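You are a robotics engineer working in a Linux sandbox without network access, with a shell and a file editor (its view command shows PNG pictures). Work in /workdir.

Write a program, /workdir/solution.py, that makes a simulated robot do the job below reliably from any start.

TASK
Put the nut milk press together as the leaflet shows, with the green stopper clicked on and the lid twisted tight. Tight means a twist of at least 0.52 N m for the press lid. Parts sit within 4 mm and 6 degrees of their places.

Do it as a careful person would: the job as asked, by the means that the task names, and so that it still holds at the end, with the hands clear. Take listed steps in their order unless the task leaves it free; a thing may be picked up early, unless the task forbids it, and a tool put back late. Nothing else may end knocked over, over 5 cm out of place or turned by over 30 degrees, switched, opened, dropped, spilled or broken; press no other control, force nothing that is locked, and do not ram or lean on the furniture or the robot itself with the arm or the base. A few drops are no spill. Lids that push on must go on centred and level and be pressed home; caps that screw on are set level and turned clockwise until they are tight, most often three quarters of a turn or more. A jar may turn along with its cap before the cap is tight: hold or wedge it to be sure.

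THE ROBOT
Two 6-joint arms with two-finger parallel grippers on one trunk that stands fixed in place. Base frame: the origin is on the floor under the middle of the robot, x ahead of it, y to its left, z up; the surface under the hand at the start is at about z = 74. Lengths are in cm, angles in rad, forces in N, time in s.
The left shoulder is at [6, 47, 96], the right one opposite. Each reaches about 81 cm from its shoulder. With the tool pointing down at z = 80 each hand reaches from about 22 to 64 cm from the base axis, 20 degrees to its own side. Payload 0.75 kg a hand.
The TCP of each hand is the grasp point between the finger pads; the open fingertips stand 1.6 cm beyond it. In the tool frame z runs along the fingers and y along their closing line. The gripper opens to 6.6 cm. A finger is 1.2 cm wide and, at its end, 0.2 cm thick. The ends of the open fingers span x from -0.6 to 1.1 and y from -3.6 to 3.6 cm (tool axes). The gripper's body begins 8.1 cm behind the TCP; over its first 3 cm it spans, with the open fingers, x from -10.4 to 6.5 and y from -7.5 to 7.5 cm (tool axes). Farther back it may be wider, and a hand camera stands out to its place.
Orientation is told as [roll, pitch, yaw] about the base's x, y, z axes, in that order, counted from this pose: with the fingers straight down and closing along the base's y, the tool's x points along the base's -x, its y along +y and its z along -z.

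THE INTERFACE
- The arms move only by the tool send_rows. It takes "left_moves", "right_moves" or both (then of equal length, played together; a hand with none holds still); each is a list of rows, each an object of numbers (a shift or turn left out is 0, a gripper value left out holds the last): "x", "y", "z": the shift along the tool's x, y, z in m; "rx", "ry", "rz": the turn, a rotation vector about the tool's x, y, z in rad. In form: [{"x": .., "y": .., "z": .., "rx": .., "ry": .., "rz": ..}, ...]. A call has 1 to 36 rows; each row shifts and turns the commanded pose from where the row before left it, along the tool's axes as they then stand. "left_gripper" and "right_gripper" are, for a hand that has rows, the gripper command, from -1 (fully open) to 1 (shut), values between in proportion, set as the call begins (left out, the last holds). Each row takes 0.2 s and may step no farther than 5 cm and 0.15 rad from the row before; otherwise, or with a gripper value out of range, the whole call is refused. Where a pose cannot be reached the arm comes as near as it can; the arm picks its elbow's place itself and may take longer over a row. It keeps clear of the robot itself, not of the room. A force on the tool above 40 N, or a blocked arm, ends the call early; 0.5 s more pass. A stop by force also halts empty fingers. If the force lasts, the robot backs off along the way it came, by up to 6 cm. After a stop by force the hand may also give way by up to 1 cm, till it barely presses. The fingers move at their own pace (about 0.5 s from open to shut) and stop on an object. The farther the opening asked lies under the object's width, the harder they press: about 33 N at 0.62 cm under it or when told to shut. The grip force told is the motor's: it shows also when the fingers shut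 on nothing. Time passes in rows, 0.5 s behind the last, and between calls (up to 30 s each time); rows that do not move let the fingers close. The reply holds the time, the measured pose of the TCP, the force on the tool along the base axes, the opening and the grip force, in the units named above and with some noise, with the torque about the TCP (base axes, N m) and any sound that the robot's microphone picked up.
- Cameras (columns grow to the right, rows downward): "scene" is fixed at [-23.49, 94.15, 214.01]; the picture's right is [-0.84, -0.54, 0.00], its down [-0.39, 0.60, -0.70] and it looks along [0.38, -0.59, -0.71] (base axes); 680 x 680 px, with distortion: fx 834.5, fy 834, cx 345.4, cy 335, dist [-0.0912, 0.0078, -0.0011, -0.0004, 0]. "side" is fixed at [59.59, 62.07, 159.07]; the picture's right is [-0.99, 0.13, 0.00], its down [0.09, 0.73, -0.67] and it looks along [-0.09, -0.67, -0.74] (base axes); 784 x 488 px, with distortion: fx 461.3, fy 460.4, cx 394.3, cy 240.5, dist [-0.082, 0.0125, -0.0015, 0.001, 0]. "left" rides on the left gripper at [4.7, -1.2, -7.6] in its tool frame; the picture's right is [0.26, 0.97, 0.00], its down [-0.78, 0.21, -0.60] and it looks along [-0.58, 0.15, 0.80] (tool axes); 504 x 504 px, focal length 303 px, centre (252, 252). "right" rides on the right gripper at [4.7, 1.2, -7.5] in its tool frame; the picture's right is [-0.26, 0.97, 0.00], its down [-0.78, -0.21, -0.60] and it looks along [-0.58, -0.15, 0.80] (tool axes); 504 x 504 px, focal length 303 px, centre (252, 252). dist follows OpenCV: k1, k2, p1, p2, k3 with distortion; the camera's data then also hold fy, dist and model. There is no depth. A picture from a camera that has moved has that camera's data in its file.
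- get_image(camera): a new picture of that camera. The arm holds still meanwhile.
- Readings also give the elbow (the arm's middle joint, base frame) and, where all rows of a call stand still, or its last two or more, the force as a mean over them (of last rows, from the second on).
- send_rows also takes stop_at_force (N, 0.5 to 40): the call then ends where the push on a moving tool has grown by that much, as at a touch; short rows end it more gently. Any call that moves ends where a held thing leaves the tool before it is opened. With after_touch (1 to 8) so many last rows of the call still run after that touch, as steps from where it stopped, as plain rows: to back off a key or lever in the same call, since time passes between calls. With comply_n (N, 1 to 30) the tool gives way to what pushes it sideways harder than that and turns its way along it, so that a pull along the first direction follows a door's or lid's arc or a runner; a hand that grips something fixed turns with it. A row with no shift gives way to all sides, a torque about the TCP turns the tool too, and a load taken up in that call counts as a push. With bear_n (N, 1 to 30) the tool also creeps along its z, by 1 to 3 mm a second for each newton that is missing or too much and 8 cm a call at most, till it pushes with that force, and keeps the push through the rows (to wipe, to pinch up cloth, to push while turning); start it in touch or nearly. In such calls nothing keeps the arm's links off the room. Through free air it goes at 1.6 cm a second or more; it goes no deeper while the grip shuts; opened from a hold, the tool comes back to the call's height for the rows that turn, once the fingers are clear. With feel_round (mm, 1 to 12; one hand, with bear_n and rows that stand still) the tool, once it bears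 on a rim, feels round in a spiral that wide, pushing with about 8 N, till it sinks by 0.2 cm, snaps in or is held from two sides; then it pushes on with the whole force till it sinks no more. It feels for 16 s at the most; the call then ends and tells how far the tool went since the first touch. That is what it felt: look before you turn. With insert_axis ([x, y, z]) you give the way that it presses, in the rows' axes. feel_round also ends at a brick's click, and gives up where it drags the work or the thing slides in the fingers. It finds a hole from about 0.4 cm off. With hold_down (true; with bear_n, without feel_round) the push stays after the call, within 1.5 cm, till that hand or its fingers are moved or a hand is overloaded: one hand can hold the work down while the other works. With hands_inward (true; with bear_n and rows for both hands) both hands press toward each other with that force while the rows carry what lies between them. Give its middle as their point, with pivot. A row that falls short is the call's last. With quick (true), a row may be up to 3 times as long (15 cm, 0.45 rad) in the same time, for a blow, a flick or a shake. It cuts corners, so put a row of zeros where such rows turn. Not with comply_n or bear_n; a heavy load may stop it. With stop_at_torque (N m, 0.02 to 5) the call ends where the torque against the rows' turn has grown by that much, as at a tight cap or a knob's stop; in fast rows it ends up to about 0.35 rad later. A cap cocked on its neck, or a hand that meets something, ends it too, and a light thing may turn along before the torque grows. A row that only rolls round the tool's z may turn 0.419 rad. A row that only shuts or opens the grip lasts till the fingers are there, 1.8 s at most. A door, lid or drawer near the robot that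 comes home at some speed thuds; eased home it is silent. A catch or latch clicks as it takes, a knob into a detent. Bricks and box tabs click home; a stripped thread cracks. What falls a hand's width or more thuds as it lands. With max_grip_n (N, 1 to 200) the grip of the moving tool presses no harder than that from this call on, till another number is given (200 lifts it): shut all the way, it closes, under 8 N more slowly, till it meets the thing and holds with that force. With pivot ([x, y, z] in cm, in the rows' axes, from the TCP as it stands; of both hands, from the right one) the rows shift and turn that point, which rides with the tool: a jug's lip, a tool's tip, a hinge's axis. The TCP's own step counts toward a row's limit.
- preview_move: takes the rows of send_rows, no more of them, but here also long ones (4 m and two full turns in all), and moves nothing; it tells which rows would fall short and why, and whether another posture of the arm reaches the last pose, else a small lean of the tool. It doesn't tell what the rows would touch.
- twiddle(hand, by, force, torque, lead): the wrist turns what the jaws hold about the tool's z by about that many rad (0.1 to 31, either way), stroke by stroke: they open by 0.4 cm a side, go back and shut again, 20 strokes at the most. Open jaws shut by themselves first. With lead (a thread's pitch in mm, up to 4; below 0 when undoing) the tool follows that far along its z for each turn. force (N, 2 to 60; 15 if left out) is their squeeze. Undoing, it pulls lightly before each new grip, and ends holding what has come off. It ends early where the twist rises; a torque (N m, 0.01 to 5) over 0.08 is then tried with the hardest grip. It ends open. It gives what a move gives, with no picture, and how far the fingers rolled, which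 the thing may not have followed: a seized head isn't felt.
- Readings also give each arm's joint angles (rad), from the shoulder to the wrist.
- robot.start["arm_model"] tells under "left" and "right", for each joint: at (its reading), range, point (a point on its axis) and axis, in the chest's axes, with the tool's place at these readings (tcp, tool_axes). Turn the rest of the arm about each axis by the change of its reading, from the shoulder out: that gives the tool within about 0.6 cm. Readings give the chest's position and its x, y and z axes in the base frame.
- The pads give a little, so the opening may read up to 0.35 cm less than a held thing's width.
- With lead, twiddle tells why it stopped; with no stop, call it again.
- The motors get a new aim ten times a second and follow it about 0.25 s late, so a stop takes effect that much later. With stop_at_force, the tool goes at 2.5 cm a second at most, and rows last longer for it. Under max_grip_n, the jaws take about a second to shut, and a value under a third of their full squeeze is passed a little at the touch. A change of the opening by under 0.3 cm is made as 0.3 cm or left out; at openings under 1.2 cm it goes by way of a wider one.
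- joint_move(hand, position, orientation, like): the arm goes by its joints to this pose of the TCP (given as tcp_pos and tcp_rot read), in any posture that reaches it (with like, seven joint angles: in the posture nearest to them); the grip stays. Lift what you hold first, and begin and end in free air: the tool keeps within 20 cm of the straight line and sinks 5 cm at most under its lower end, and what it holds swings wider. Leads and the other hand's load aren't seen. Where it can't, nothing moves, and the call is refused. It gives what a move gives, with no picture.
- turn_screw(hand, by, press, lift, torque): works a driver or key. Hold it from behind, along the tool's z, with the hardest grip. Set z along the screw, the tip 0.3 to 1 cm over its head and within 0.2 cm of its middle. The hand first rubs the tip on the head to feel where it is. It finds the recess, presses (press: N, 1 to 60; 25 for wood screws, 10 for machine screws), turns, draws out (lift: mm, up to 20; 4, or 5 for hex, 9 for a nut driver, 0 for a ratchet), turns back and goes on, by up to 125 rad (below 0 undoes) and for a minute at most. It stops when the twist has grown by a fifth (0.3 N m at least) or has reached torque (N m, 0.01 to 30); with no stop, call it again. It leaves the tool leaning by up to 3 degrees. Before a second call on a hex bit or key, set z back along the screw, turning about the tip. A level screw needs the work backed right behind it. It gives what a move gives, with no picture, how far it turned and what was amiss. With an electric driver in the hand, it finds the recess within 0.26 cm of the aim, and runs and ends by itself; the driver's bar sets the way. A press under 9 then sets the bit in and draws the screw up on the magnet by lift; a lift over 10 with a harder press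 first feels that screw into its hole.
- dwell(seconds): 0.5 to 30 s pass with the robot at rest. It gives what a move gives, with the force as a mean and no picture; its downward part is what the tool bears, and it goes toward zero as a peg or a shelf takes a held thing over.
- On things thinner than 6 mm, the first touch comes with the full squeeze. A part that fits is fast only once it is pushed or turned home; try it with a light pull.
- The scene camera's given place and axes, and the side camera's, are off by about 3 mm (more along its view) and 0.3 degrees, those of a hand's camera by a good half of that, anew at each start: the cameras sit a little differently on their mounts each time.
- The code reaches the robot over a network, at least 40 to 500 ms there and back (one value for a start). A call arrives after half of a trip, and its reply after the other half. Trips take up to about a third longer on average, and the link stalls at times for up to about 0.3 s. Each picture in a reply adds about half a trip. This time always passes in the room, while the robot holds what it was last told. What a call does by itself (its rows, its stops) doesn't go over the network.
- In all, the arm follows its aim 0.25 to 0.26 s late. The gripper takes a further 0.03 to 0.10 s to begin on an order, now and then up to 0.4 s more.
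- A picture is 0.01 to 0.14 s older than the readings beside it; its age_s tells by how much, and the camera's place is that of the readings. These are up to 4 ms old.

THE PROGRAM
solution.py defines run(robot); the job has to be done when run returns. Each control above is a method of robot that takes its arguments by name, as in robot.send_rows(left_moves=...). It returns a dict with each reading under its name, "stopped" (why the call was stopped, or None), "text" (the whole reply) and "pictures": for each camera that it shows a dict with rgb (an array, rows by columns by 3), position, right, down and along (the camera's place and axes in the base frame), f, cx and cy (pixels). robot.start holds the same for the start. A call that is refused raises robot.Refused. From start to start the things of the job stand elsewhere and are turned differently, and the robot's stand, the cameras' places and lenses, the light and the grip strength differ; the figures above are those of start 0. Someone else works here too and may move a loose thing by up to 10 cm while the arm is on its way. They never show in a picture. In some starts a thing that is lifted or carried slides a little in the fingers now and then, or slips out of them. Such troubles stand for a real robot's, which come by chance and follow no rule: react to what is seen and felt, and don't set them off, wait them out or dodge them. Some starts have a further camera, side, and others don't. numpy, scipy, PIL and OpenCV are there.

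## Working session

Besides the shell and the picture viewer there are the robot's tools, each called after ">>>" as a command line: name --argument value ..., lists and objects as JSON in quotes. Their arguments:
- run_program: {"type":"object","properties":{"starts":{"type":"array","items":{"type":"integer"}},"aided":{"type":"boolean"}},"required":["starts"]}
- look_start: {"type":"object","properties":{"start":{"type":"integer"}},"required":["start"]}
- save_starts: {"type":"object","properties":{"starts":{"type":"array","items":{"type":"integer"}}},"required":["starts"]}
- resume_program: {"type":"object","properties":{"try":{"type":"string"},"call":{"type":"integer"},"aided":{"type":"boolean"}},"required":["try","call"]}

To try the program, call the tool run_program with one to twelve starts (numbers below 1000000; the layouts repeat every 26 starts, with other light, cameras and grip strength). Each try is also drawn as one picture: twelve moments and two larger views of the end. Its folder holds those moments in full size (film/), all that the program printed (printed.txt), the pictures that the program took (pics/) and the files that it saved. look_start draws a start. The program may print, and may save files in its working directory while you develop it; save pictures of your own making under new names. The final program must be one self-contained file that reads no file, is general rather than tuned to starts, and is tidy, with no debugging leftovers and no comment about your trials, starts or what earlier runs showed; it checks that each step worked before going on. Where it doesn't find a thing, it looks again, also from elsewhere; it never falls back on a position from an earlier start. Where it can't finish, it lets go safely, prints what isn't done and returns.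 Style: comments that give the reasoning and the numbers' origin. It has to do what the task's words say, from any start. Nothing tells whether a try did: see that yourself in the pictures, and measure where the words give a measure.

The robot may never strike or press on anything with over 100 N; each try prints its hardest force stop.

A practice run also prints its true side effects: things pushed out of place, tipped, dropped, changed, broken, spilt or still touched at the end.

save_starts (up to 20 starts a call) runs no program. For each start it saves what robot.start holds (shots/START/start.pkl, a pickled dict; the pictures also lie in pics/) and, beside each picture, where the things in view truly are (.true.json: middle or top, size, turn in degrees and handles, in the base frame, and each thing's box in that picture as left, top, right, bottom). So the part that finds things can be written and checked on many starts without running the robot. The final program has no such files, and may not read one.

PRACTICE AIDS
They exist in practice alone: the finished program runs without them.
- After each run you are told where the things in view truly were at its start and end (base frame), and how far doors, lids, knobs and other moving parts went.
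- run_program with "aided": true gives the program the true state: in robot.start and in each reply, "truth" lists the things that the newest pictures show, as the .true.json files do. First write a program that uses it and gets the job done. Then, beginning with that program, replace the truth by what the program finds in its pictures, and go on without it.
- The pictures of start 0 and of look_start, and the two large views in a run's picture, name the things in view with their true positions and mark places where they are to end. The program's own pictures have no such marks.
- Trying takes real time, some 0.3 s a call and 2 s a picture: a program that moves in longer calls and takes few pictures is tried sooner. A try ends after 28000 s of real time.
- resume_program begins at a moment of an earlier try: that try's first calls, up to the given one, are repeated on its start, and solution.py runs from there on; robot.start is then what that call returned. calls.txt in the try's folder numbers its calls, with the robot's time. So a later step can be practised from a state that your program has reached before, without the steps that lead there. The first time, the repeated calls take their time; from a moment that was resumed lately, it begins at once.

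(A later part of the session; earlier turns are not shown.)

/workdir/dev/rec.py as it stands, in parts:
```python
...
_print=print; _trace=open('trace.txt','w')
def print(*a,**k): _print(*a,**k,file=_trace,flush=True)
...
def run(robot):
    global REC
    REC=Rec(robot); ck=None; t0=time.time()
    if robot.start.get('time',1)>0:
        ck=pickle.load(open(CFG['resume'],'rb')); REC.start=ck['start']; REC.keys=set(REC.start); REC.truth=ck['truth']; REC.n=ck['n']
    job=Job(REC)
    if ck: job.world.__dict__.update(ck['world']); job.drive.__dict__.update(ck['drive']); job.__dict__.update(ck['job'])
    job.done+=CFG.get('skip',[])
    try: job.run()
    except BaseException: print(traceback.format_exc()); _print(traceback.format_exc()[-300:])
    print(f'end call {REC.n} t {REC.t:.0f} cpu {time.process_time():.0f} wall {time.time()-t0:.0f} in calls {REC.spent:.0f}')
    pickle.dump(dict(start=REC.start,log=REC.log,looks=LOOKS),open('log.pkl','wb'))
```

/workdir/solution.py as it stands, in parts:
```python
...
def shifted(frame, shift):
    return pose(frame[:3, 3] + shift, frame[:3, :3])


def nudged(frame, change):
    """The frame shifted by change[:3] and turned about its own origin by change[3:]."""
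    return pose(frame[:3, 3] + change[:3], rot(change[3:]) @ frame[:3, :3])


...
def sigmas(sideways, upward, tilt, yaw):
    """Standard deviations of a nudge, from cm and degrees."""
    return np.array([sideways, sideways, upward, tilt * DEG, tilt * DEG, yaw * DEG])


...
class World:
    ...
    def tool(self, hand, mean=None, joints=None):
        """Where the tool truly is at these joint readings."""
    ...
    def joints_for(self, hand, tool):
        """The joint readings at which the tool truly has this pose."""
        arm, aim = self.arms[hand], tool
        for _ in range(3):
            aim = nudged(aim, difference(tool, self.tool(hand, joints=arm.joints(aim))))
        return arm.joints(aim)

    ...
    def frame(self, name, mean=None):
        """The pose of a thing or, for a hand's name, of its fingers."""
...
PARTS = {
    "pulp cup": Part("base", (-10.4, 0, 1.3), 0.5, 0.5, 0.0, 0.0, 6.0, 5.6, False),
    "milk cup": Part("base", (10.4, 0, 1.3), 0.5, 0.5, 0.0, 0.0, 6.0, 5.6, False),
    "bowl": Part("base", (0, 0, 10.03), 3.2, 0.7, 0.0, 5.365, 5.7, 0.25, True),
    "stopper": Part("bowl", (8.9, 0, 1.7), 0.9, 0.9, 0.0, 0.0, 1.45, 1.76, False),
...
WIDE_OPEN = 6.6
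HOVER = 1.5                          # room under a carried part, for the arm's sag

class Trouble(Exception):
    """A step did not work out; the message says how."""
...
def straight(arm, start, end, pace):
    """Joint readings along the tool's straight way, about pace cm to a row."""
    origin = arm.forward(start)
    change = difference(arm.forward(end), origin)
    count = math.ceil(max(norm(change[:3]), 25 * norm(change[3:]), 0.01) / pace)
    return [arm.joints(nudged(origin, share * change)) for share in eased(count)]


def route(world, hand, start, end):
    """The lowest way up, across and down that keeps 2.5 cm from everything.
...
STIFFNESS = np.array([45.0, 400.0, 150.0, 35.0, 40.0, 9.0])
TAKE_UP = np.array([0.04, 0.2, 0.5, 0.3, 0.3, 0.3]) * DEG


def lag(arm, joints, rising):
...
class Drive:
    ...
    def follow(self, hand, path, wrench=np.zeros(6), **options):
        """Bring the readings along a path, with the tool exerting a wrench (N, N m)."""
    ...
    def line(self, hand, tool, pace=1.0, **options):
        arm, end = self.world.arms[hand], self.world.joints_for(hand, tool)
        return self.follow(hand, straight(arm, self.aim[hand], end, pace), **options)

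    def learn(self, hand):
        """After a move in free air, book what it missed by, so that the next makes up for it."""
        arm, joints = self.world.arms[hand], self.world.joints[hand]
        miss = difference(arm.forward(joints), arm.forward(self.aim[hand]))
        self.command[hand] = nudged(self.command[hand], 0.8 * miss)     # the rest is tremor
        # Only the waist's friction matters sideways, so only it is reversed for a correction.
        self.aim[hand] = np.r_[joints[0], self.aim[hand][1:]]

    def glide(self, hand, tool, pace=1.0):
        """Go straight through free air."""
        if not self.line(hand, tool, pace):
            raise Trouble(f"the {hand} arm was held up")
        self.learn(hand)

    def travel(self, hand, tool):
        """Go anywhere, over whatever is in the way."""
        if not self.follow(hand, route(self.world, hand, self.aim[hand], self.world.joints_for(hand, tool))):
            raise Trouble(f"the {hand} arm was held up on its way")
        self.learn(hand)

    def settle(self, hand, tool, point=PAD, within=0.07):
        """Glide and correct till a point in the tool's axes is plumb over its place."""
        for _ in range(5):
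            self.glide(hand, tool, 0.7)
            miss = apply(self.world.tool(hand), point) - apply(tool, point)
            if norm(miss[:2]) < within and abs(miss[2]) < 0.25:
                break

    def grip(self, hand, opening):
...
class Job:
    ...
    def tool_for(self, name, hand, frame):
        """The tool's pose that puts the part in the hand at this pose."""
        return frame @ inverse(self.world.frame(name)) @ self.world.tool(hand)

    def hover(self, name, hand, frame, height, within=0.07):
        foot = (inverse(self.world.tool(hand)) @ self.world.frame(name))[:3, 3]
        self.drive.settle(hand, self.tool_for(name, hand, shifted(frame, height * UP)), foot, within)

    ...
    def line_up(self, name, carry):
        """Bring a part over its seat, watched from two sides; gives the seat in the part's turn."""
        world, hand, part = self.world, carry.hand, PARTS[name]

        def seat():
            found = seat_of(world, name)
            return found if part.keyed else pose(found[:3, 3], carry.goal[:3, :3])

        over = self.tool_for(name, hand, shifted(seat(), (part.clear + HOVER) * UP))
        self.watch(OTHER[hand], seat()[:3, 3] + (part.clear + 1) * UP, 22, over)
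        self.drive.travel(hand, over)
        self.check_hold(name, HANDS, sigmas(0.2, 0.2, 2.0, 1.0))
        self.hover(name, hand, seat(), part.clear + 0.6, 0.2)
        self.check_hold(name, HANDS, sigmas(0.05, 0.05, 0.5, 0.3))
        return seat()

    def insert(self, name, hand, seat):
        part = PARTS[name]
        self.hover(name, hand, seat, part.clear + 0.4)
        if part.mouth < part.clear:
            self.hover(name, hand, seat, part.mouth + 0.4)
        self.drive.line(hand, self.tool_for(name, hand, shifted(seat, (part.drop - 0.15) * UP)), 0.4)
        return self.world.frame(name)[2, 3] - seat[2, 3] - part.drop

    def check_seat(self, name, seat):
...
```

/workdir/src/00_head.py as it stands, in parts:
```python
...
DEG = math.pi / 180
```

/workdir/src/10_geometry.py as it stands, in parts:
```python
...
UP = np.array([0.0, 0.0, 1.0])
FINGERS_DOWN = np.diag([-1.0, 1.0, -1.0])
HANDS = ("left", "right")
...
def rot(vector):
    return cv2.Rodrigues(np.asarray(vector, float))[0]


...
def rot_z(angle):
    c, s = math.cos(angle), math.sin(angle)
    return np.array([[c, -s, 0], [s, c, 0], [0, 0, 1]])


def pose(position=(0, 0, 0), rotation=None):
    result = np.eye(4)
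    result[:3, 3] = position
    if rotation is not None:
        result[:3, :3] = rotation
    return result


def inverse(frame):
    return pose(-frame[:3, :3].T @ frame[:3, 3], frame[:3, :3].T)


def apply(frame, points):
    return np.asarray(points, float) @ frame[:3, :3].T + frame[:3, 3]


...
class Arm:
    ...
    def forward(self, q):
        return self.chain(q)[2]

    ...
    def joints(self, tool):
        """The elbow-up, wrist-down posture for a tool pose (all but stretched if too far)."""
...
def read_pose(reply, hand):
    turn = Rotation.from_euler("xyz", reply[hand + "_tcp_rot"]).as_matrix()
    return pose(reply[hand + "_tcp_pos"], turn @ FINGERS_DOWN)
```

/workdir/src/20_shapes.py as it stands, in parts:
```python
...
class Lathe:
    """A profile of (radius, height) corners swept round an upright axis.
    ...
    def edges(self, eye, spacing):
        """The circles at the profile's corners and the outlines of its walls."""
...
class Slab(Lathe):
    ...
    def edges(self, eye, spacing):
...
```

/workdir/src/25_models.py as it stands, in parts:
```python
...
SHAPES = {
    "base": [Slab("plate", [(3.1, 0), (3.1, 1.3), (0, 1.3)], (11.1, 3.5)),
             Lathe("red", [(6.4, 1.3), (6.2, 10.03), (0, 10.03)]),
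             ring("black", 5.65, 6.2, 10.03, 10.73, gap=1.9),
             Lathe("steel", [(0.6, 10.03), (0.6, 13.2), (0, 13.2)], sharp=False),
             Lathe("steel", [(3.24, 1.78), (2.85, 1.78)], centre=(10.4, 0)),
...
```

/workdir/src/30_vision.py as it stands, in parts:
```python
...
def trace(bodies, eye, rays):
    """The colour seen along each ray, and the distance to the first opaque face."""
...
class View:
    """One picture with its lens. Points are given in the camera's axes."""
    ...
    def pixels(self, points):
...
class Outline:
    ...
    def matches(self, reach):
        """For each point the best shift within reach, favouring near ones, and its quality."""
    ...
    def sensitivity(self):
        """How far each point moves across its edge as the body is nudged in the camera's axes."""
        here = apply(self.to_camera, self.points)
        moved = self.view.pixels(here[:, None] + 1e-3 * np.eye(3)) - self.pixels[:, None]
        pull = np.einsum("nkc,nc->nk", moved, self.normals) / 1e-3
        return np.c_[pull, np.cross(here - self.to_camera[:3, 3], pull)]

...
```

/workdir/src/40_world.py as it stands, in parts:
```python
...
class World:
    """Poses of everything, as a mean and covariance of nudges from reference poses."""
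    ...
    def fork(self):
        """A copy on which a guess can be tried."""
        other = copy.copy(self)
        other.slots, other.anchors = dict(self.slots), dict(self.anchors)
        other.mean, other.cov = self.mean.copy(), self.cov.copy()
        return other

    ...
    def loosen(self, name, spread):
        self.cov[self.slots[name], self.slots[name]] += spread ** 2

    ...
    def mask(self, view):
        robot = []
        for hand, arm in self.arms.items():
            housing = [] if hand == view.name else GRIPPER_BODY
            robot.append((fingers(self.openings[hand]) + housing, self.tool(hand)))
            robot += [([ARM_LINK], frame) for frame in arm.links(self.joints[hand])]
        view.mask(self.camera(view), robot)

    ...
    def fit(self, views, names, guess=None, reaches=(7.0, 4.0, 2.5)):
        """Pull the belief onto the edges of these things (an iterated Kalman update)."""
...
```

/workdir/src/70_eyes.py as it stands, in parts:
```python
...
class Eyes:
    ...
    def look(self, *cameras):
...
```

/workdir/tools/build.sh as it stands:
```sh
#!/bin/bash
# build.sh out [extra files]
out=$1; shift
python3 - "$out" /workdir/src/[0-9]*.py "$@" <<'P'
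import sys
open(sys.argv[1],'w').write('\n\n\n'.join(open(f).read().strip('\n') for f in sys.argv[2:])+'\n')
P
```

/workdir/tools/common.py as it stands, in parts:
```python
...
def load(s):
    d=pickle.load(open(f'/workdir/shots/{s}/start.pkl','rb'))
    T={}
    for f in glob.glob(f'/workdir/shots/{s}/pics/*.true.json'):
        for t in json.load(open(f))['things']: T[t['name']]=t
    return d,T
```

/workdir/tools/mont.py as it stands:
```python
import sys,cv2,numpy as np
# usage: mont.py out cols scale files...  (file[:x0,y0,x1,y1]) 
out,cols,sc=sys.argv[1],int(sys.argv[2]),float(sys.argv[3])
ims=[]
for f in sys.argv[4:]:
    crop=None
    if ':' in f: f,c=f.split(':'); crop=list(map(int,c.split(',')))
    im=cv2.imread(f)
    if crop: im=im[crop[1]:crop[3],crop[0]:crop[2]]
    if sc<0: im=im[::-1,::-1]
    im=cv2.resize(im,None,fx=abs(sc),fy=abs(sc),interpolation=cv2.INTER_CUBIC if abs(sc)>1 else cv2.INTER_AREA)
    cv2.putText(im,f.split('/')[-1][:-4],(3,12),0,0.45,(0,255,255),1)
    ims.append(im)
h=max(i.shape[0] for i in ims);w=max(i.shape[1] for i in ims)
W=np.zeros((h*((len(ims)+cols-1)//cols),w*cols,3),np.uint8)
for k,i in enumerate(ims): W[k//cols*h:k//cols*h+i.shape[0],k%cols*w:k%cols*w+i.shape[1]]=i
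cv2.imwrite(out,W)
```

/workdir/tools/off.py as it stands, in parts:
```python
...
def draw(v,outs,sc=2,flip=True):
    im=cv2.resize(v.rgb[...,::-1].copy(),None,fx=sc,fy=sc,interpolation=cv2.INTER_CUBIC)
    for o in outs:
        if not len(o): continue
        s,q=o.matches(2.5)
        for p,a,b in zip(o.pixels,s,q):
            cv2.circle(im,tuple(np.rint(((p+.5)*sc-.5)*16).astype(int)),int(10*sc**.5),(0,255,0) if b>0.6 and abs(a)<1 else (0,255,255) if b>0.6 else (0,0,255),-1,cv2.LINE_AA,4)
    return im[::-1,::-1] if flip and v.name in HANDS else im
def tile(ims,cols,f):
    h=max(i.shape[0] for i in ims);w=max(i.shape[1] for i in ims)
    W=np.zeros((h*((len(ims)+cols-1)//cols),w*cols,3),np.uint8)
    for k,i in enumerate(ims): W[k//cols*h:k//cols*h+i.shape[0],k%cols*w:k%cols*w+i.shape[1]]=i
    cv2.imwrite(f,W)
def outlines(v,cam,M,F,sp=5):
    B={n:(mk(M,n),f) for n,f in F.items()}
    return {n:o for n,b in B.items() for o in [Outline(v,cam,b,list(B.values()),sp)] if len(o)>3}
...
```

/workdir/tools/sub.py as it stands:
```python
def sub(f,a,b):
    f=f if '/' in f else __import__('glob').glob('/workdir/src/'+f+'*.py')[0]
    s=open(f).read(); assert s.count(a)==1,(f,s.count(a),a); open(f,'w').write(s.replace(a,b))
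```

```bash
cd /workdir && cat > tools/env.sh <<'E'
export OMP_NUM_THREADS=1 OPENBLAS_NUM_THREADS=1 PYTHONPATH=$PYTHONPATH:/workdir/tools PYTHONDONTWRITEBYTECODE=1
E
. tools/env.sh; cat > tools/moves.py <<'E'
from off import *
D=pickle.load(open(sys.argv[1]+'/log.pkl','rb')); w=World(D['start']); lo,hi=map(int,sys.argv[2:4])
C={h:pose(read_pose(D['start'],h)[:3,3],FINGERS_DOWN) for h in HANDS}; P={}
for i,(k,a,r) in enumerate(D['log'],1):
    if k!='send_rows': continue
    for h in HANDS:
        if h+'_moves' not in a: continue
        for m in a[h+'_moves']: C[h]=C[h]@pose([100*m.get(x,0) for x in 'xyz'],rot([m.get(x,0) for x in('rx','ry','rz')]))
        arm=w.arms[h]; T=read_pose(r,h); q=arm.joints(T); qc=arm.joints(C[h])
        if lo<=i<=hi and h in P: print(i,h[0],len(a[h+'_moves']),'dc',(qc-P[h][1])/DEG,'dq',(q-P[h][0])/DEG,'lag',(q-qc)/DEG,'p',T[:3,3],'F',r[h+'_force'],a.get(h+'_gripper',''))
        P[h]=q,qc
E
python3 tools/moves.py runs/006_start4 50 68 | sed 's/  */ /g';  python3 tools/moves.py runs/006_start4 85 102 | sed 's/  */ /g'
```

```text
50 l 13 dc [-29.91 3.39 -4.33 26.96 -11.06 -72.08] dq [-29.78 1.45 -3.2 26.06 -11.84 -70.96] lag [ 0.19 -0.14 -0.3 -1.14 1.02 1.53] p [41.01 -1.03 91.3 ] F [-0.6, 1.6, 0.3] 
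51 r 36 dc [ 8.93 39.7 -69.82 49.79 17.79 -116.88] dq [ 8.93 39.19 -70.67 48.6 18.44 -115.4 ] lag [-0.07 0.03 -0.14 -0. 0.77 0.11] p [55.3 -7.55 84.32] F [1.5, 1.2, 2.0] 
52 r 1 dc [-0. 0.48 0.38 0.12 -0.84 -0.2 ] dq [ 0.02 0.37 0.43 0.02 -0.76 -0.01] lag [-0.05 -0.08 -0.09 -0.1 0.84 0.3 ] p [55.28 -7.57 83.73] F [0.7, 0.5, 1.1] 
55 r 2 dc [-0.37 -2.73 3. 1.02 -3.76 -1.15] dq [-0.27 -1.09 3.78 1.12 -4.31 -1.8 ] lag [ 0.06 1.57 0.69 -0. 0.3 -0.35] p [55.28 -7.78 83.13] F [5.7, 3.6, -2.2] 
56 r 1 dc [ 0.4 0.97 -1.04 -0.11 0.73 0.55] dq [ 0.24 -0.03 -0.44 -0.22 0.54 0.85] lag [-0.1 0.57 1.29 -0.11 0.1 -0.05] p [55.17 -7.58 83.36] F [-1.6, -0.9, -0.1] 
57 r 1 dc [-0.36 0.51 -0.44 0.11 0.13 -0.17] dq [-0.15 -0.01 -0.29 0.1 0.22 -0.42] lag [ 0.1 0.05 1.45 -0.13 0.19 -0.3 ] p [55.31 -7.64 83.53] F [-3.6, -2.1, -0.2] 
58 r 1 dc [ 0.33 0.47 -0.2 0.03 -0.06 0.16] dq [ 0.01 0.39 -0.88 -0.04 0.24 0.07] lag [-0.21 -0.03 0.77 -0.2 0.49 -0.39] p [55.51 -7.48 83.63] F [-5.6, -3.8, 0.3] 
59 r 1 dc [ 0.04 0.17 0.52 0.06 -0.24 0.11] dq [ 0.06 -0.02 0.01 -0.01 -0.18 0.49] lag [-0.19 -0.22 0.26 -0.27 0.55 -0.02] p [55.52 -7.4 83.67] F [0.1, 0.1, 1.0] 
62 r 1 dc [-0.32 1.57 1. 0.37 -0.76 -0.54] dq [-0.02 0.85 1.3 0.55 -1.36 -0.35] lag [ 0.11 -0.95 0.55 -0.09 -0.06 0.18] p [55.19 -7.57 82.12] F [0.6, -0.6, 10.0] 
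63 r 1 dc [-0.02 -0.26 -0.51 -0.18 0.74 -0.17] dq [-0.01 -0. -0.15 -0.1 0.52 -0.34] lag [ 0.13 -0.69 0.91 -0.02 -0.29 0.01] p [55.12 -7.63 82.15] F [-3.9, -2.1, 3.3] 
64 r 1 dc [-0.02 -0.37 -0.34 -0.1 0.29 0.1 ] dq [-0.1 0.12 -0.46 0.14 0.87 -0.18] lag [ 0.05 -0.19 0.79 0.22 0.29 -0.26] p [55.07 -7.7 82.2 ] F [0.4, -0.8, 0.8] 
65 r 1 dc [ 0.34 -0.48 0.02 -0.22 -0.4 0.24] dq [ 0.14 -0.05 0.08 -0.29 -0.29 0.15] lag [-0.15 0.23 0.85 0.15 0.4 -0.35] p [55.08 -7.62 82.23] F [0.8, 1.0, -0.1] 
66 r 1 dc [-0.33 -0.44 -0.01 0.01 -0.19 0.12] dq [-0.15 0.06 -0.09 0.18 -0.03 -0.2 ] lag [ 0.02 0.74 0.77 0.31 0.57 -0.67] p [55.19 -7.69 82.23] F [1.1, 0.9, -1.0] 
67 r 3 dc [ 0.35 0.41 0.54 0.12 -1.5 -0.09] dq [ 0.27 -0.01 0.48 -0.3 -1.74 0.68] lag [-0.06 0.32 0.71 -0.1 0.33 0.1 ] p [55.36 -7.4 82.14] F [1.1, 0.4, 2.8] 
68 r 1 dc [0. 0. 0. 0. 0. 0.] dq [-0.03 -0.01 0. 0.3 -0. -0.12] lag [-0.09 0.31 0.72 0.2 0.33 -0.02] p [55.34 -7.36 82.16] F [-1.6, -0.6, -0.3] -1.0
85 l 22 dc [-34.41 4.89 -29.86 22. 28.99 -43.36] dq [-34.25 4.34 -31.01 21.92 28.98 -43.08] lag [ 0.08 1.62 -1.31 -0.45 1.57 1.02] p [56.64 7.94 95.6 ] F [3.7, -4.2, -0.4] 
88 l 2 dc [ 0.39 1.87 0.54 -0.24 -0.74 -0.15] dq [ 0.27 0.84 0.36 -0.71 -0.3 0.32] lag [-0.05 0.59 -1.49 -0.91 2.01 1.49] p [56.64 8.04 94.4 ] F [-3.1, 2.6, -2.1] 
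91 l 1 dc [-0.43 -1.07 0.86 0.61 -1. -0.62] dq [-0.14 0.04 1.23 0.91 -1.47 -0.78] lag [ 0.24 1.7 -1.12 -0.61 1.54 1.34] p [56.7 8.02 93.81] F [4.1, -3.2, -1.4] 
92 l 1 dc [-0.03 -0.34 -0.28 -0.24 0.32 0.09] dq [-0.01 -0.04 -0.27 -0.44 0.25 0.16] lag [ 0.26 2. -1.11 -0.81 1.47 1.41] p [56.63 7.92 93.97] F [3.5, -5.0, -2.2] 
93 l 1 dc [-0.02 -0.31 -0.05 0.12 0.11 -0.04] dq [-0.03 0.03 -0.22 -0.19 0.43 0.12] lag [ 0.24 2.34 -1.28 -1.11 1.79 1.57] p [56.54 7.91 94. ] F [-1.2, 0.8, -4.5] 
94 l 1 dc [ 0.09 -0.34 0.13 0.27 -0.23 -0.15] dq [ 0.03 -0.04 0.03 0.34 -0.07 -0.25] lag [ 0.18 2.64 -1.38 -1.05 1.95 1.47] p [56.64 8. 94.07] F [0.2, -0.4, -3.9] 
95 l 1 dc [-0.11 -0.3 0.1 -0. -0.18 0.05] dq [-0.19 -0.08 -0.05 0.44 0.03 -0.12] lag [ 0.1 2.87 -1.53 -0.6 2.16 1.3 ] p [56.61 7.92 94.23] F [3.9, -2.6, -3.0] 
96 l 4 dc [ 0.42 1.48 3.13 0.39 -4.04 -1.2 ] dq [ 0.33 -0.56 3.74 0.29 -4.81 -0.79] lag [ 0.02 0.83 -0.92 -0.7 1.39 1.71] p [56.86 7.93 93.06] F [2.2, -1.2, 0.0] 
97 l 1 dc [-0.41 0.83 -0.2 -0.11 0.54 -0.29] dq [-0.05 0.11 0.02 -0.07 0.05 -0.66] lag [ 0.38 0.1 -0.7 -0.66 0.9 1.33] p [56.79 7.89 92.91] F [-0.3, -0.3, -0.9] 
98 l 1 dc [-0.08 0.72 -0.14 -0.03 0.43 0.24] dq [-0.05 0.85 -0.13 -0.01 0.8 -0.22] lag [ 0.41 0.23 -0.69 -0.65 1.28 0.87] p [56.6 8.05 91.94] F [-3.4, 2.8, -2.3] 
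99 l 1 dc [-0.04 0.04 -0.03 -0. -0.21 0.4 ] dq [-0.02 0.05 0.2 0.06 -0.24 0.09] lag [ 0.44 0.24 -0.46 -0.59 1.25 0.56] p [56.59 8.04 91.79] F [-2.0, 2.6, -1.9] 
100 l 1 dc [-0.03 -0. -0.18 -0.05 -0.03 0.33] dq [ 0.03 0.01 -0.02 -0.17 -0.24 0.62] lag [ 0.51 0.25 -0.31 -0.71 1.04 0.85] p [56.63 7.97 91.81] F [-3.3, 3.6, -1.6] 
101 l 4 dc [-0.05 0.58 1.2 0.54 -1.72 -0.86] dq [-0.02 0.34 0.63 0.28 -1.38 -0.1 ] lag [ 0.54 0.01 -0.88 -0.97 1.39 1.61] p [56.73 7.83 91.23] F [0.5, -0.6, 1.0] 
102 l 1 dc [0. 0. 0. 0. 0. 0.] dq [-0.35 0.03 -0.02 0. 0.02 -0.5 ] lag [ 0.18 0.04 -0.9 -0.97 1.4 1.1 ] p [56.49 7.52 91.21] F [-2.1, 2.9, 1.1] 0.606060606060606
```

```bash
cd /workdir && . tools/env.sh; cat > /tmp/k2.py <<'E'
from off import *
st,L=pickle.load(open('runs/005_start0/log.pkl','rb')); w=World(st); arm=w.arms['right']; h='right'
E=[]
for e in L:
    if e[0]=='settle':
        T=arm.forward(e[3]); p=apply(inverse(T),T[:3,3]-5*UP); E.append((apply(read_pose(e[2],h),p)-apply(T,p))@rot_z(e[3][0]))
E=np.array(E).reshape(8,4,3); print(np.sqrt((E**2).mean(0))); print(E.mean(0))
E
python3 /tmp/k2.py
```

```text
[[0.06 0.12 0.1 ]
 [0.12 0.07 0.16]
 [0.08 0.07 0.17]
 [0.13 0.06 0.19]]
[[ 0.01 -0.01  0.04]
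 [-0.05  0.01 -0.08]
 [-0.03  0.   -0.05]
 [ 0.02  0.01  0.15]]
```

```bash
cd /workdir && . tools/env.sh; head -3 runs/006_start4/calls.txt | cut -c1-150; tail -2 runs/006_start4/calls.txt | cut -c1-150; python3 - <<'E'
from sub import sub
sub('55','(-10.4, 0, 1.3), 0.5, 0.5','(-10.4, 0, 1.42), 0.4, 0.4')
sub('55','(10.4, 0, 1.3), 0.5, 0.5','(10.4, 0, 1.42), 0.4, 0.4')
sub('55','HOVER = 1.5 ','HOVER = 2.0 ')
sub('60','''        """Glide and correct till a point in the tool's axes is plumb over its place."""
        for _ in range(5):
            self.glide(hand, tool, 0.7)
            miss = apply(self.world.tool(hand), point) - apply(tool, point)
            if norm(miss[:2]) < within and abs(miss[2]) < 0.25:
                break
''','''        """Come down to a pose till a point in the tool's axes is plumb over its place.

        Small steps drown in the joints' friction, but a whole descent repeats
        well; so each correction starts again from a centimetre higher.
        """
        arm = self.world.arms[hand]
        for _ in range(4):
            start, end = self.aim[hand], self.world.joints_for(hand, tool)
            path = [start]
            if arm.forward(start)[2, 3] < arm.forward(end)[2, 3] + 0.7:
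                path += straight(arm, start, arm.joints(shifted(arm.forward(end), UP)), 0.6)
            self.cruise(hand, path[1:] + straight(arm, path[-1], end, 0.45))
            miss = apply(self.world.tool(hand), point) - apply(tool, point)
            if norm(miss[:2]) < within and abs(miss[2]) < 0.3:
                break
''')
sub('60','''    def glide(self, hand, tool, pace=1.0):
        """Go straight through free air."""
        if not self.line(hand, tool, pace):
            raise Trouble(f"the {hand} arm was held up")
        self.learn(hand)
''','''    def cruise(self, hand, path):
        if not self.follow(hand, path):
            raise Trouble(f"the {hand} arm was held up on its way")
        self.learn(hand)

    def glide(self, hand, tool, pace=1.0):
        """Go straight through free air."""
        self.cruise(hand, straight(self.world.arms[hand], self.aim[hand], self.world.joints_for(hand, tool), pace))
''')
sub('60','''        if not self.follow(hand, route(self.world, hand, self.aim[hand], self.world.joints_for(hand, tool))):
            raise Trouble(f"the {hand} arm was held up on its way")
        self.learn(hand)
''','''        self.cruise(hand, route(self.world, hand, self.aim[hand], self.world.joints_for(hand, tool)))
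''')
sub('60','''        self.command[hand] = nudged(self.command[hand], 0.8 * miss)     # the rest is tremor
''','''        self.command[hand] = nudged(self.command[hand], miss - np.clip(miss / 2, -TREMOR, TREMOR))
''')
sub('60','''TAKE_UP = np.array([0.04, 0.2, 0.5, 0.3, 0.3, 0.3]) * DEG
''','''TAKE_UP = np.array([0.04, 0.2, 0.5, 0.3, 0.3, 0.3]) * DEG
TREMOR = sigmas(0.04, 0.06, 0.15, 0.15)     # by which equal moves differ; not worth correcting
''')
sub('80','''        self.hover(name, hand, seat(), part.clear + 0.6, 0.2)''','''        self.hover(name, hand, seat(), part.clear + 1.0, 0.3)''')
sub('80','''        self.hover(name, hand, seat, part.clear + 0.4)
        if part.mouth < part.clear:
            self.hover(name, hand, seat, part.mouth + 0.4)
        self.drive.line(hand, self.tool_for(name, hand, shifted(seat, (part.drop - 0.15) * UP)), 0.4)
        return self.world.frame(name)[2, 3] - seat[2, 3] - part.drop
''','''        self.hover(name, hand, seat, part.mouth + 0.55, 0.08)
        for beyond in (0.1, 0.45):
            self.drive.line(hand, self.tool_for(name, hand, shifted(seat, (part.drop - beyond) * UP)), 0.35)
            short = self.world.frame(name)[2, 3] - seat[2, 3] - part.drop
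            print("   lower", self.world.frame(name)[:3, 3] - seat[:3, 3], self.drive.reply[hand + "_force"])
            if short < 0.2:
                break
        return short
''')
sub('55','3.2, 0.7, 0.0, 5.365','3.2, 3.2, 0.0, 5.365')
sub('dev/rec.py',"_print(traceback.format_exc()[-300:])","_print(traceback.format_exc().splitlines()[-1])")
E
echo '{"resume":"/workdir/runs/006_start4/ck_stopper.pkl"}' > dev/cfg.json; tools/build.sh solution.py dev/rec.py
```

```text
1 2.9 s send_rows
2 6.7 s send_rows
3 6.7 s get_image
106 152.0 s get_image
107 152.2 s get_image
```

>>> resume_program --try "006_start4" --call 107 --aided true

```text
start 4: the program ran to its end; ended at 214 s after 38 calls; force stops 0; side effects: press stopper is still touched; picture: runs/007_start4/film.png
truly, at the start (base frame, cm): milk cup middle [42.2, -36.8, 78.2], turned -94.0 degrees; pulp cup middle [44.4, 40.5, 78.2], turned -88.0 degrees; press bowl middle [63.7, 32.7, 77.9], turned -88.0 degrees; wiper cage middle [47.8, 30.1, 77.4], turned -88.0 degrees; cone strainer middle [62.2, -23.7, 77.6], turned -94.0 degrees; auger middle [62.2, -37.2, 78.1], turned -94.0 degrees; pusher middle [52.2, -36.5, 77.7], turned -94.0 degrees; spout stopper middle [55.6, 22.9, 75.5], turned -88.0 degrees; press lid middle [48.6, -23.7, 77.8], turned -94.0 degrees; milk press motor base middle [55.5, 3.0, 80.6], turned -90.0 degrees; milk press parts tray middle [55.2, 32.4, 74.5], turned -88.0 degrees
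truly, at the end (base frame, cm): milk cup middle [55.7, -7.2, 79.2], turned -4.0 degrees; pulp cup middle [55.7, 13.3, 79.2], turned -112.0 degrees; press bowl middle [55.5, 2.9, 87.5], turned -90.0 degrees; wiper cage middle [47.8, 30.1, 77.4], turned -88.0 degrees; cone strainer middle [62.2, -23.7, 77.6], turned -94.0 degrees; auger middle [62.2, -37.2, 78.1], turned -94.0 degrees; pusher middle [52.2, -36.5, 77.7], turned -94.0 degrees; spout stopper middle [36.8, -0.4, 83.0], turned -126.0 degrees; press lid middle [48.6, -23.7, 77.8], turned -94.0 degrees; milk press motor base middle [55.5, 3.0, 80.6], turned -90.0 degrees; milk press fittings tray middle [53.3, -29.1, 74.5], turned -94.0 degrees; milk press parts tray middle [55.2, 32.4, 74.5], turned -88.0 degrees; milk press leaflet middle [82.3, 3.5, 87.3], turned -90.0 degrees
truly, parts that move: brown gift box lid flap turns from 90 (shut) to 0 (open) degrees: 0 at the start, 0 to 0 on the way, 0 at the end; brown gift box lid turns from 90 (shut) to 0 (open) degrees: 0 at the start, 0 to 0 on the way, 0 at the end; brown gift box right lid wing turns from 90 (shut) to 0 (open) degrees: 0 at the start, 0 to 0 on the way, 0 at the end
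<run_path>.Trouble: the right arm was held up on its way
```

```bash
cd /workdir; cat $(ls -d runs/* | tail -1)/trace.txt | sed 's/  */ /g'
```

```text
== stopper call 107 t 0 cpu 1
 plan stopper: left cost 1.6 heading -30 lean 10 side 1 last False
 [109 t156 L0] refine stopper 0.83 stopper: err [-0.23 0.16 -0.02] tilt 0.0/0 | 
 [112 t159 L1] refine stopper 0.79 stopper: err [-0.23 0.15 -0.03] tilt 0.1/0 | 
 [114] settle x2 [-0.03 0.05 0.06]
 [117] settle x3 [ 0.09 -0.08 0.05]
 [118] grip left 1.43 F 33.0
 [120 t170 L2] refine stopper 0.69 stopper: err [ 0.31 0.06 -0.59] tilt 8.7/0 | 
 [123 t180 L3] refine stopper 0.66 stopper: err [ 0.35 -0.32 -0.59] tilt 0.8/9 | 
 [124] settle x1 [0.07 0. 0.01]
 plan stopper: right cost 3.3 heading 60 lean 25 side 1 last True
 [132 t194 L4] refine stopper 0.85 stopper: err [-0.12 -0.07 -0.02] tilt 0.0/0 | 
 [135 t197 L5] refine stopper 0.77 stopper: err [-0.17 -0.06 -0.04] tilt 0.1/0 | 
 [138] settle x3 [0.01 0.03 0.12]
 [140] settle x2 [-0.13 -0.06 -0.19]
 [141] grip right 1.43 F 33.0
 [143 t208 L6] refine stopper 0.65 stopper: err [ 0.05 0.17 -0.3 ] tilt 8.2/1 | 
 !! call 145 stopped in row 9 (right hand): the arm was blocked (hand on the other arm); the commanded pose is now the measured one ['stops so far: 1', 'stopped in row 9 (right hand): the arm was blocked (hand on the other arm); the commanded pose is now the measured one']
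Traceback (most recent call last):
 File "solution.py", line 1799, in run
 try: job.run()
 ~~~~~~~^^
 File "solution.py", line 1725, in run
 self.fit(name)
 ~~~~~~~~^^^^^^
 File "solution.py", line 1765, in g
 r=f(self,*a,**k)
 File "solution.py", line 1709, in fit
 seat = self.line_up(name, carry)
 File "solution.py", line 1613, in line_up
 self.drive.travel(hand, over)
 ~~~~~~~~~~~~~~~~~^^^^^^^^^^^^
 File "solution.py", line 1388, in travel
 self.cruise(hand, route(self.world, hand, self.aim[hand], self.world.joints_for(hand, tool)))
 ~~~~~~~~~~~^^^^^^^^^^^^^^^^^^^^^^^^^^^^^^^^^^^^^^^^^^^^^^^^^^^^^^^^^^^^^^^^^^^^^^^^^^^^^^^^^^
 File "solution.py", line 1379, in cruise
 raise Trouble(f"the {hand} arm was held up on its way")
<run_path>.Trouble: the right arm was held up on its way

end call 145 t 214 cpu 6 wall 66 in calls 61
```

```bash
cd /workdir && . tools/env.sh; ls runs/007_start4/pics/*.png runs/007_start4/film | tr '\n' ' '; cat > tools/looks.py <<'E'
from off import *
import os
def loadrun(run):
    run=glob.glob('/workdir/runs/'+run+'*')[0]; D=pickle.load(open(run+'/log.pkl','rb')); D['dir']=run
    calls=[i for i,e in enumerate(D['log'],1) if e[0]=='get_image']; files=sorted(f for f in glob.glob(run+'/pics/*.png') if not os.path.basename(f).startswith('000'))
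    D['files']=files; return D
def getlook(D,i,when='after'):
    L=D['looks'][i]; w=World(D['start']); w.__dict__.update(copy.deepcopy(L[when])); V=[]
    for n,c,meta in L['views']:
        f=f"{D['dir']}/pics/{c:03d}_{n}.png"
        if not os.path.exists(f): f=f"{D['dir']}/pics/{c-D.get('first',107):03d}_{n}.png"
        v=View(n,dict(meta,rgb=cv2.imread(f)[...,::-1])); w.mask(v); V.append(v)
    return w,V,L
if __name__=='__main__':
    D=loadrun(sys.argv[1]); ims=[]; sc=float(os.environ.get('SC',1))
    for i in sys.argv[2:]:
        w,V,L=getlook(D,int(i.rstrip('b')),'before' if i.endswith('b') else 'after')
        for v in V: ims.append(draw(v,[] if os.environ.get('RAW') else [o for n,o in w.outlines([v],[*w.anchors,*HANDS],w.mean)],sc))
    tile(ims,min(len(ims),int(os.environ.get('COLS',3))),'/tmp/o.png')
E
SC=1.5 python3 tools/looks.py 007 2 6
```

```text
runs/007_start4/pics/128_right.png runs/007_start4/pics/131_left.png runs/007_start4/pics/134_left.png runs/007_start4/pics/143_left.png runs/007_start4/pics/147_left.png runs/007_start4/pics/158_right.png runs/007_start4/pics/161_right.png runs/007_start4/pics/170_right.png  runs/007_start4/film: 00_0s.png 01_14s.png 02_51s.png 03_63s.png 04_79s.png 05_94s.png 06_111s.png 07_125s.png 08_148s.png 09_164s.png 10_194s.png 11_214s.png [ WARN:0@0.390] global loadsave.cpp:275 findDecoder imread_('/workdir/runs/007_start4/pics/013_left.png'): can't open/read file: check file path/integrity
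Traceback (most recent call last):
  File "/workdir/tools/looks.py", line 17, in <module>
    w,V,L=getlook(D,int(i.rstrip('b')),'before' if i.endswith('b') else 'after')
          ~~~~~~~^^^^^^^^^^^^^^^^^^^^^^^^^^^^^^^^^^^^^^^^^^^^^^^^^^^^^^^^^^^^^^^
  File "/workdir/tools/looks.py", line 12, in getlook
    v=View(n,dict(meta,rgb=cv2.imread(f)[...,::-1])); w.mask(v); V.append(v)
                           ~~~~~~~~~~~~~^^^^^^^^^^
TypeError: 'NoneType' object is not subscriptable
```

View /tmp/o.png

```text
The path /tmp/o.png does not exist. Please provide a valid path.
```

View /workdir/runs/007_start4/film.png

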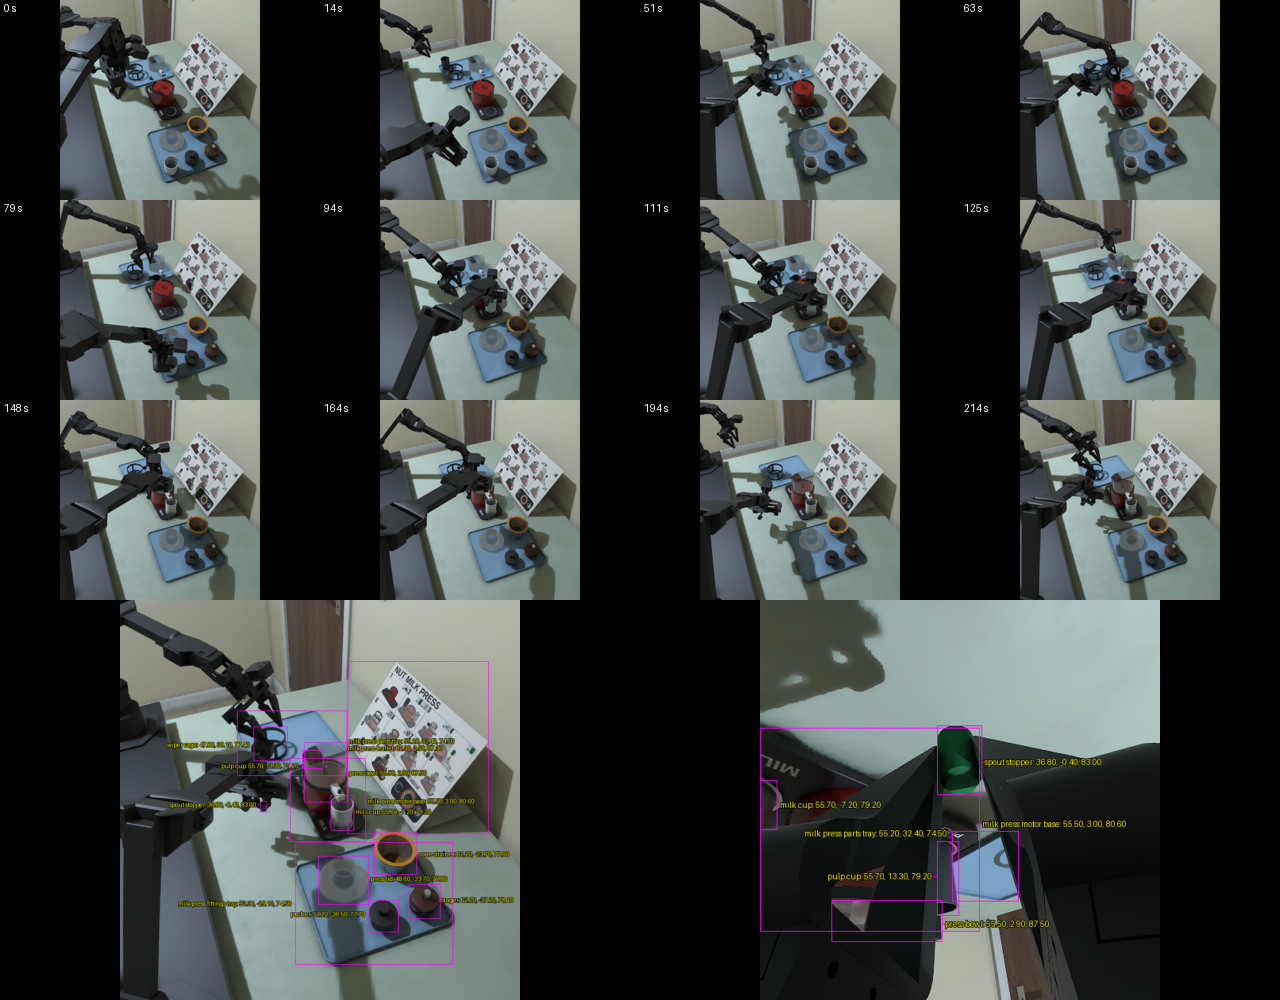

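```bash
cd /workdir && . tools/env.sh; python3 - <<'E'
from sub import sub
sub('tools/looks.py',"    D['files']=files; return D","    first=int(open(run+'/trace.txt').read().split('end call ')[1].split()[0])-len(D['log']); D['files']={c+first:f for c,f in zip(calls[::-1],sorted(files,key=lambda f:-int(os.path.basename(f).split('_')[0])))}; return D")
sub('tools/looks.py','''        f=f"{D['dir']}/pics/{c:03d}_{n}.png"
        if not os.path.exists(f): f=f"{D['dir']}/pics/{c-D.get('first',107):03d}_{n}.png"
''','''        f=D['files'][c]
''')
E
SC=1.3 python3 tools/looks.py 007 1 2 6
```

```text
(no output)
```

View /tmp/o.png

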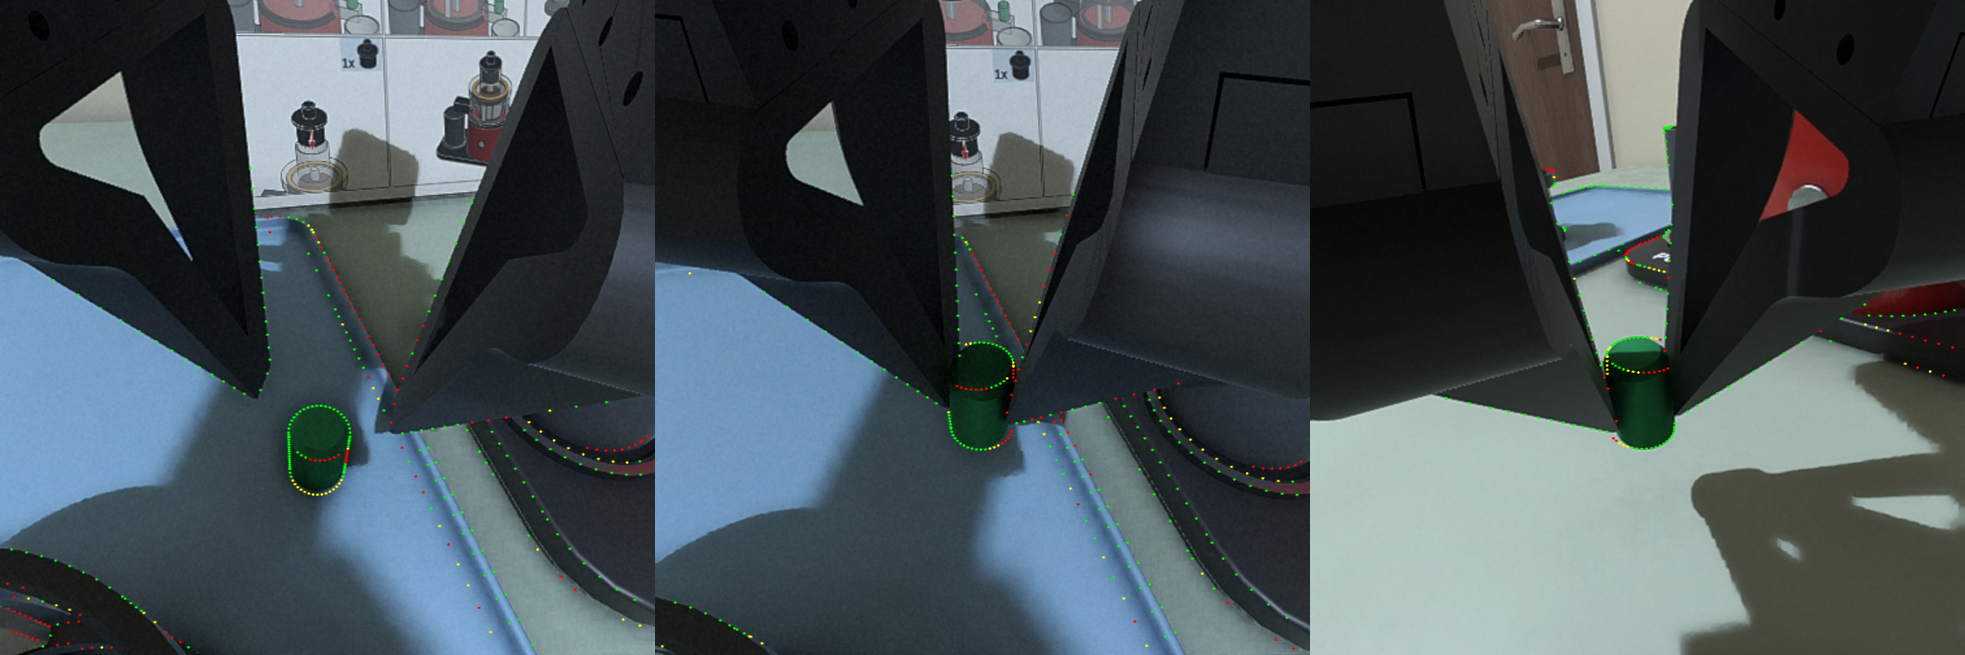

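```bash
cd /workdir && . tools/env.sh; P=runs/007_start4/pics; python3 tools/mont.py /tmp/o.png 4 -4 $P/131_left.png:210,110,310,230 $P/161_right.png:200,110,300,230 $P/134_left.png:200,140,300,260 $P/170_right.png:200,140,300,260; ls $P; cat runs/007_start4/calls.txt | grep get_image | tail -8
```

```text
128_right.json
128_right.png
131_left.json
131_left.png
134_left.json
134_left.png
143_left.json
143_left.png
147_left.json
147_left.png
158_right.json
158_right.png
161_right.json
161_right.png
170_right.json
170_right.png
107 152.2 s get_image
109 155.7 s get_image
112 159.3 s get_image
120 169.9 s get_image
123 179.8 s get_image
132 194.5 s get_image
135 197.5 s get_image
143 207.9 s get_image
```

View /tmp/o.png

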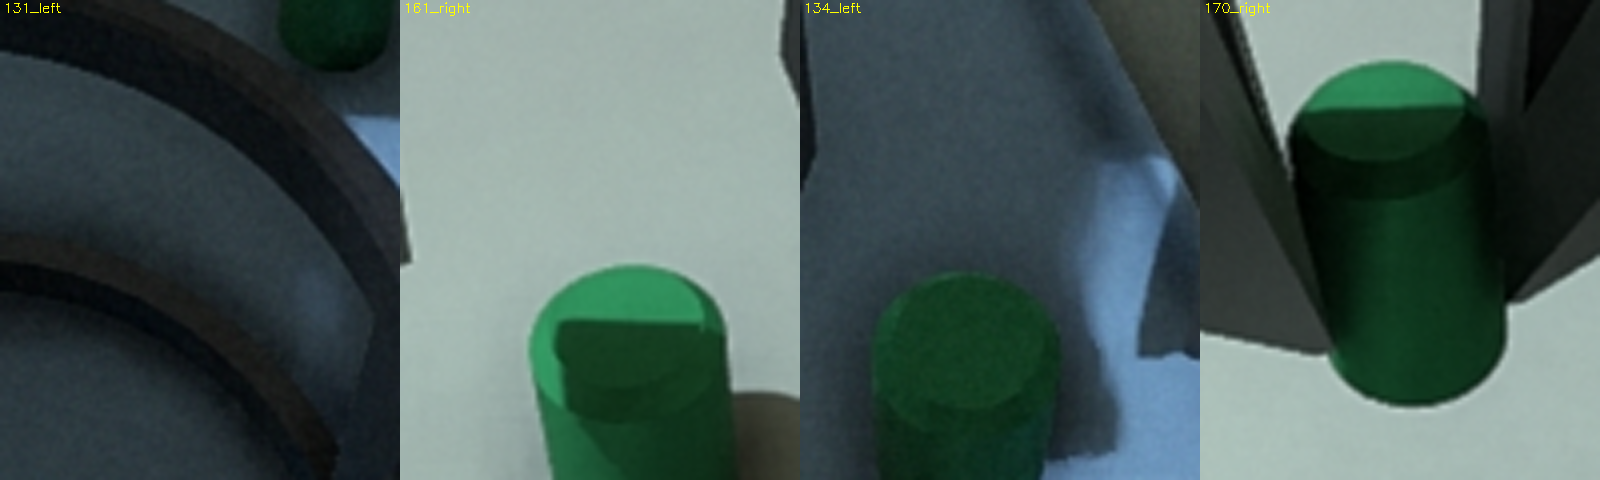

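```bash
cd /workdir && . tools/env.sh; cat > tools/tune.py <<'E'
from looks import *
def tune(name,make,p0,looks,spread=sigmas(.1,.02,.2,.1),its=4,things=None):
    """Gauss-Newton on shape parameters with a free small nudge of the thing per look."""
    p=np.array(p0,float); data=[getlook(D,i)[:2] for D,i in looks]
    for it in range(its):
        SHAPES[name]=make(*p); H=np.eye(len(p))*25; g=(np.array(p0)-p)*25; res=[]
        for w0,V in data:
            w=w0.fork(); w.loosen(name,spread); w.fit(V,[name],reaches=(4.,2.5))
            A=[];b=[];W=[]
            for n,o in w.outlines(V,[name],w.mean,3.0):
                s,q=o.matches(4.0 if it<2 else 2.5); eye=inverse(o.to_camera)[:3,3]; J=[]
                def pts(pp): return np.vstack([e[0] for sh in make(*pp) if sh.sharp for e in sh.edges(eye,0.01)])
                from scipy.spatial import cKDTree
                def off(pp):
                    P=pts(pp); near=P[cKDTree(P).query(o.points)[1]]; return ((o.view.pixels(apply(o.to_camera,near))-o.pixels)*o.normals).sum(1)
                o0=off(p)
                for k in range(len(p)): J.append((off(p+0.01*np.eye(len(p))[k])-o0)/0.01)
                R=o.to_camera[:3,:3]; S=o.sensitivity(); A.append(np.c_[np.array(J).T,S[:,:3]@R,S[:,3:]@R]); b.append(s); W.append(np.maximum(q-.6,0)*2.5/(1+(s/(2 if it<2 else 1))**2)**2); res+=list((q>.6)&(abs(s)<1))
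            if not A: continue
            A=np.vstack(A);b=np.concatenate(b);W=np.concatenate(W); M=A.T@(A*W[:,None]); v=A.T@(W*b); n=len(p); M[n:,n:]+=np.diag(10/spread**2)
            K=M[:n,n:]@np.linalg.inv(M[n:,n:]); H+=M[:n,:n]-K@M[n:,:n]; g+=v[:n]-K@v[n:]
        p=p+np.linalg.solve(H,g); print(it,'good %.2f'%np.mean(res),p.round(3).tolist(),np.sqrt(np.diag(np.linalg.inv(H))).round(3).tolist() if it==its-1 else '')
    return p
E
cat > /tmp/u.py <<'E'
from tune import *
D=loadrun('007')
tune('stopper',lambda r0,r,h,rt:[Lathe("green", [(0,0),(r0,0),(r,h),(rt,2.2),(0,2.2)])],[.87,.87,1.97,.71],[(D,i) for i in (0,1,4,5)])
E
python3 /tmp/u.py
```

```text
0 good 0.83 [0.89, 0.892, 1.978, 0.708] 
1 good 0.87 [0.898, 0.897, 1.983, 0.701] 
2 good 0.88 [0.901, 0.898, 1.987, 0.7] 
3 good 0.88 [0.903, 0.899, 1.99, 0.699] [0.006, 0.005, 0.013, 0.01]
```

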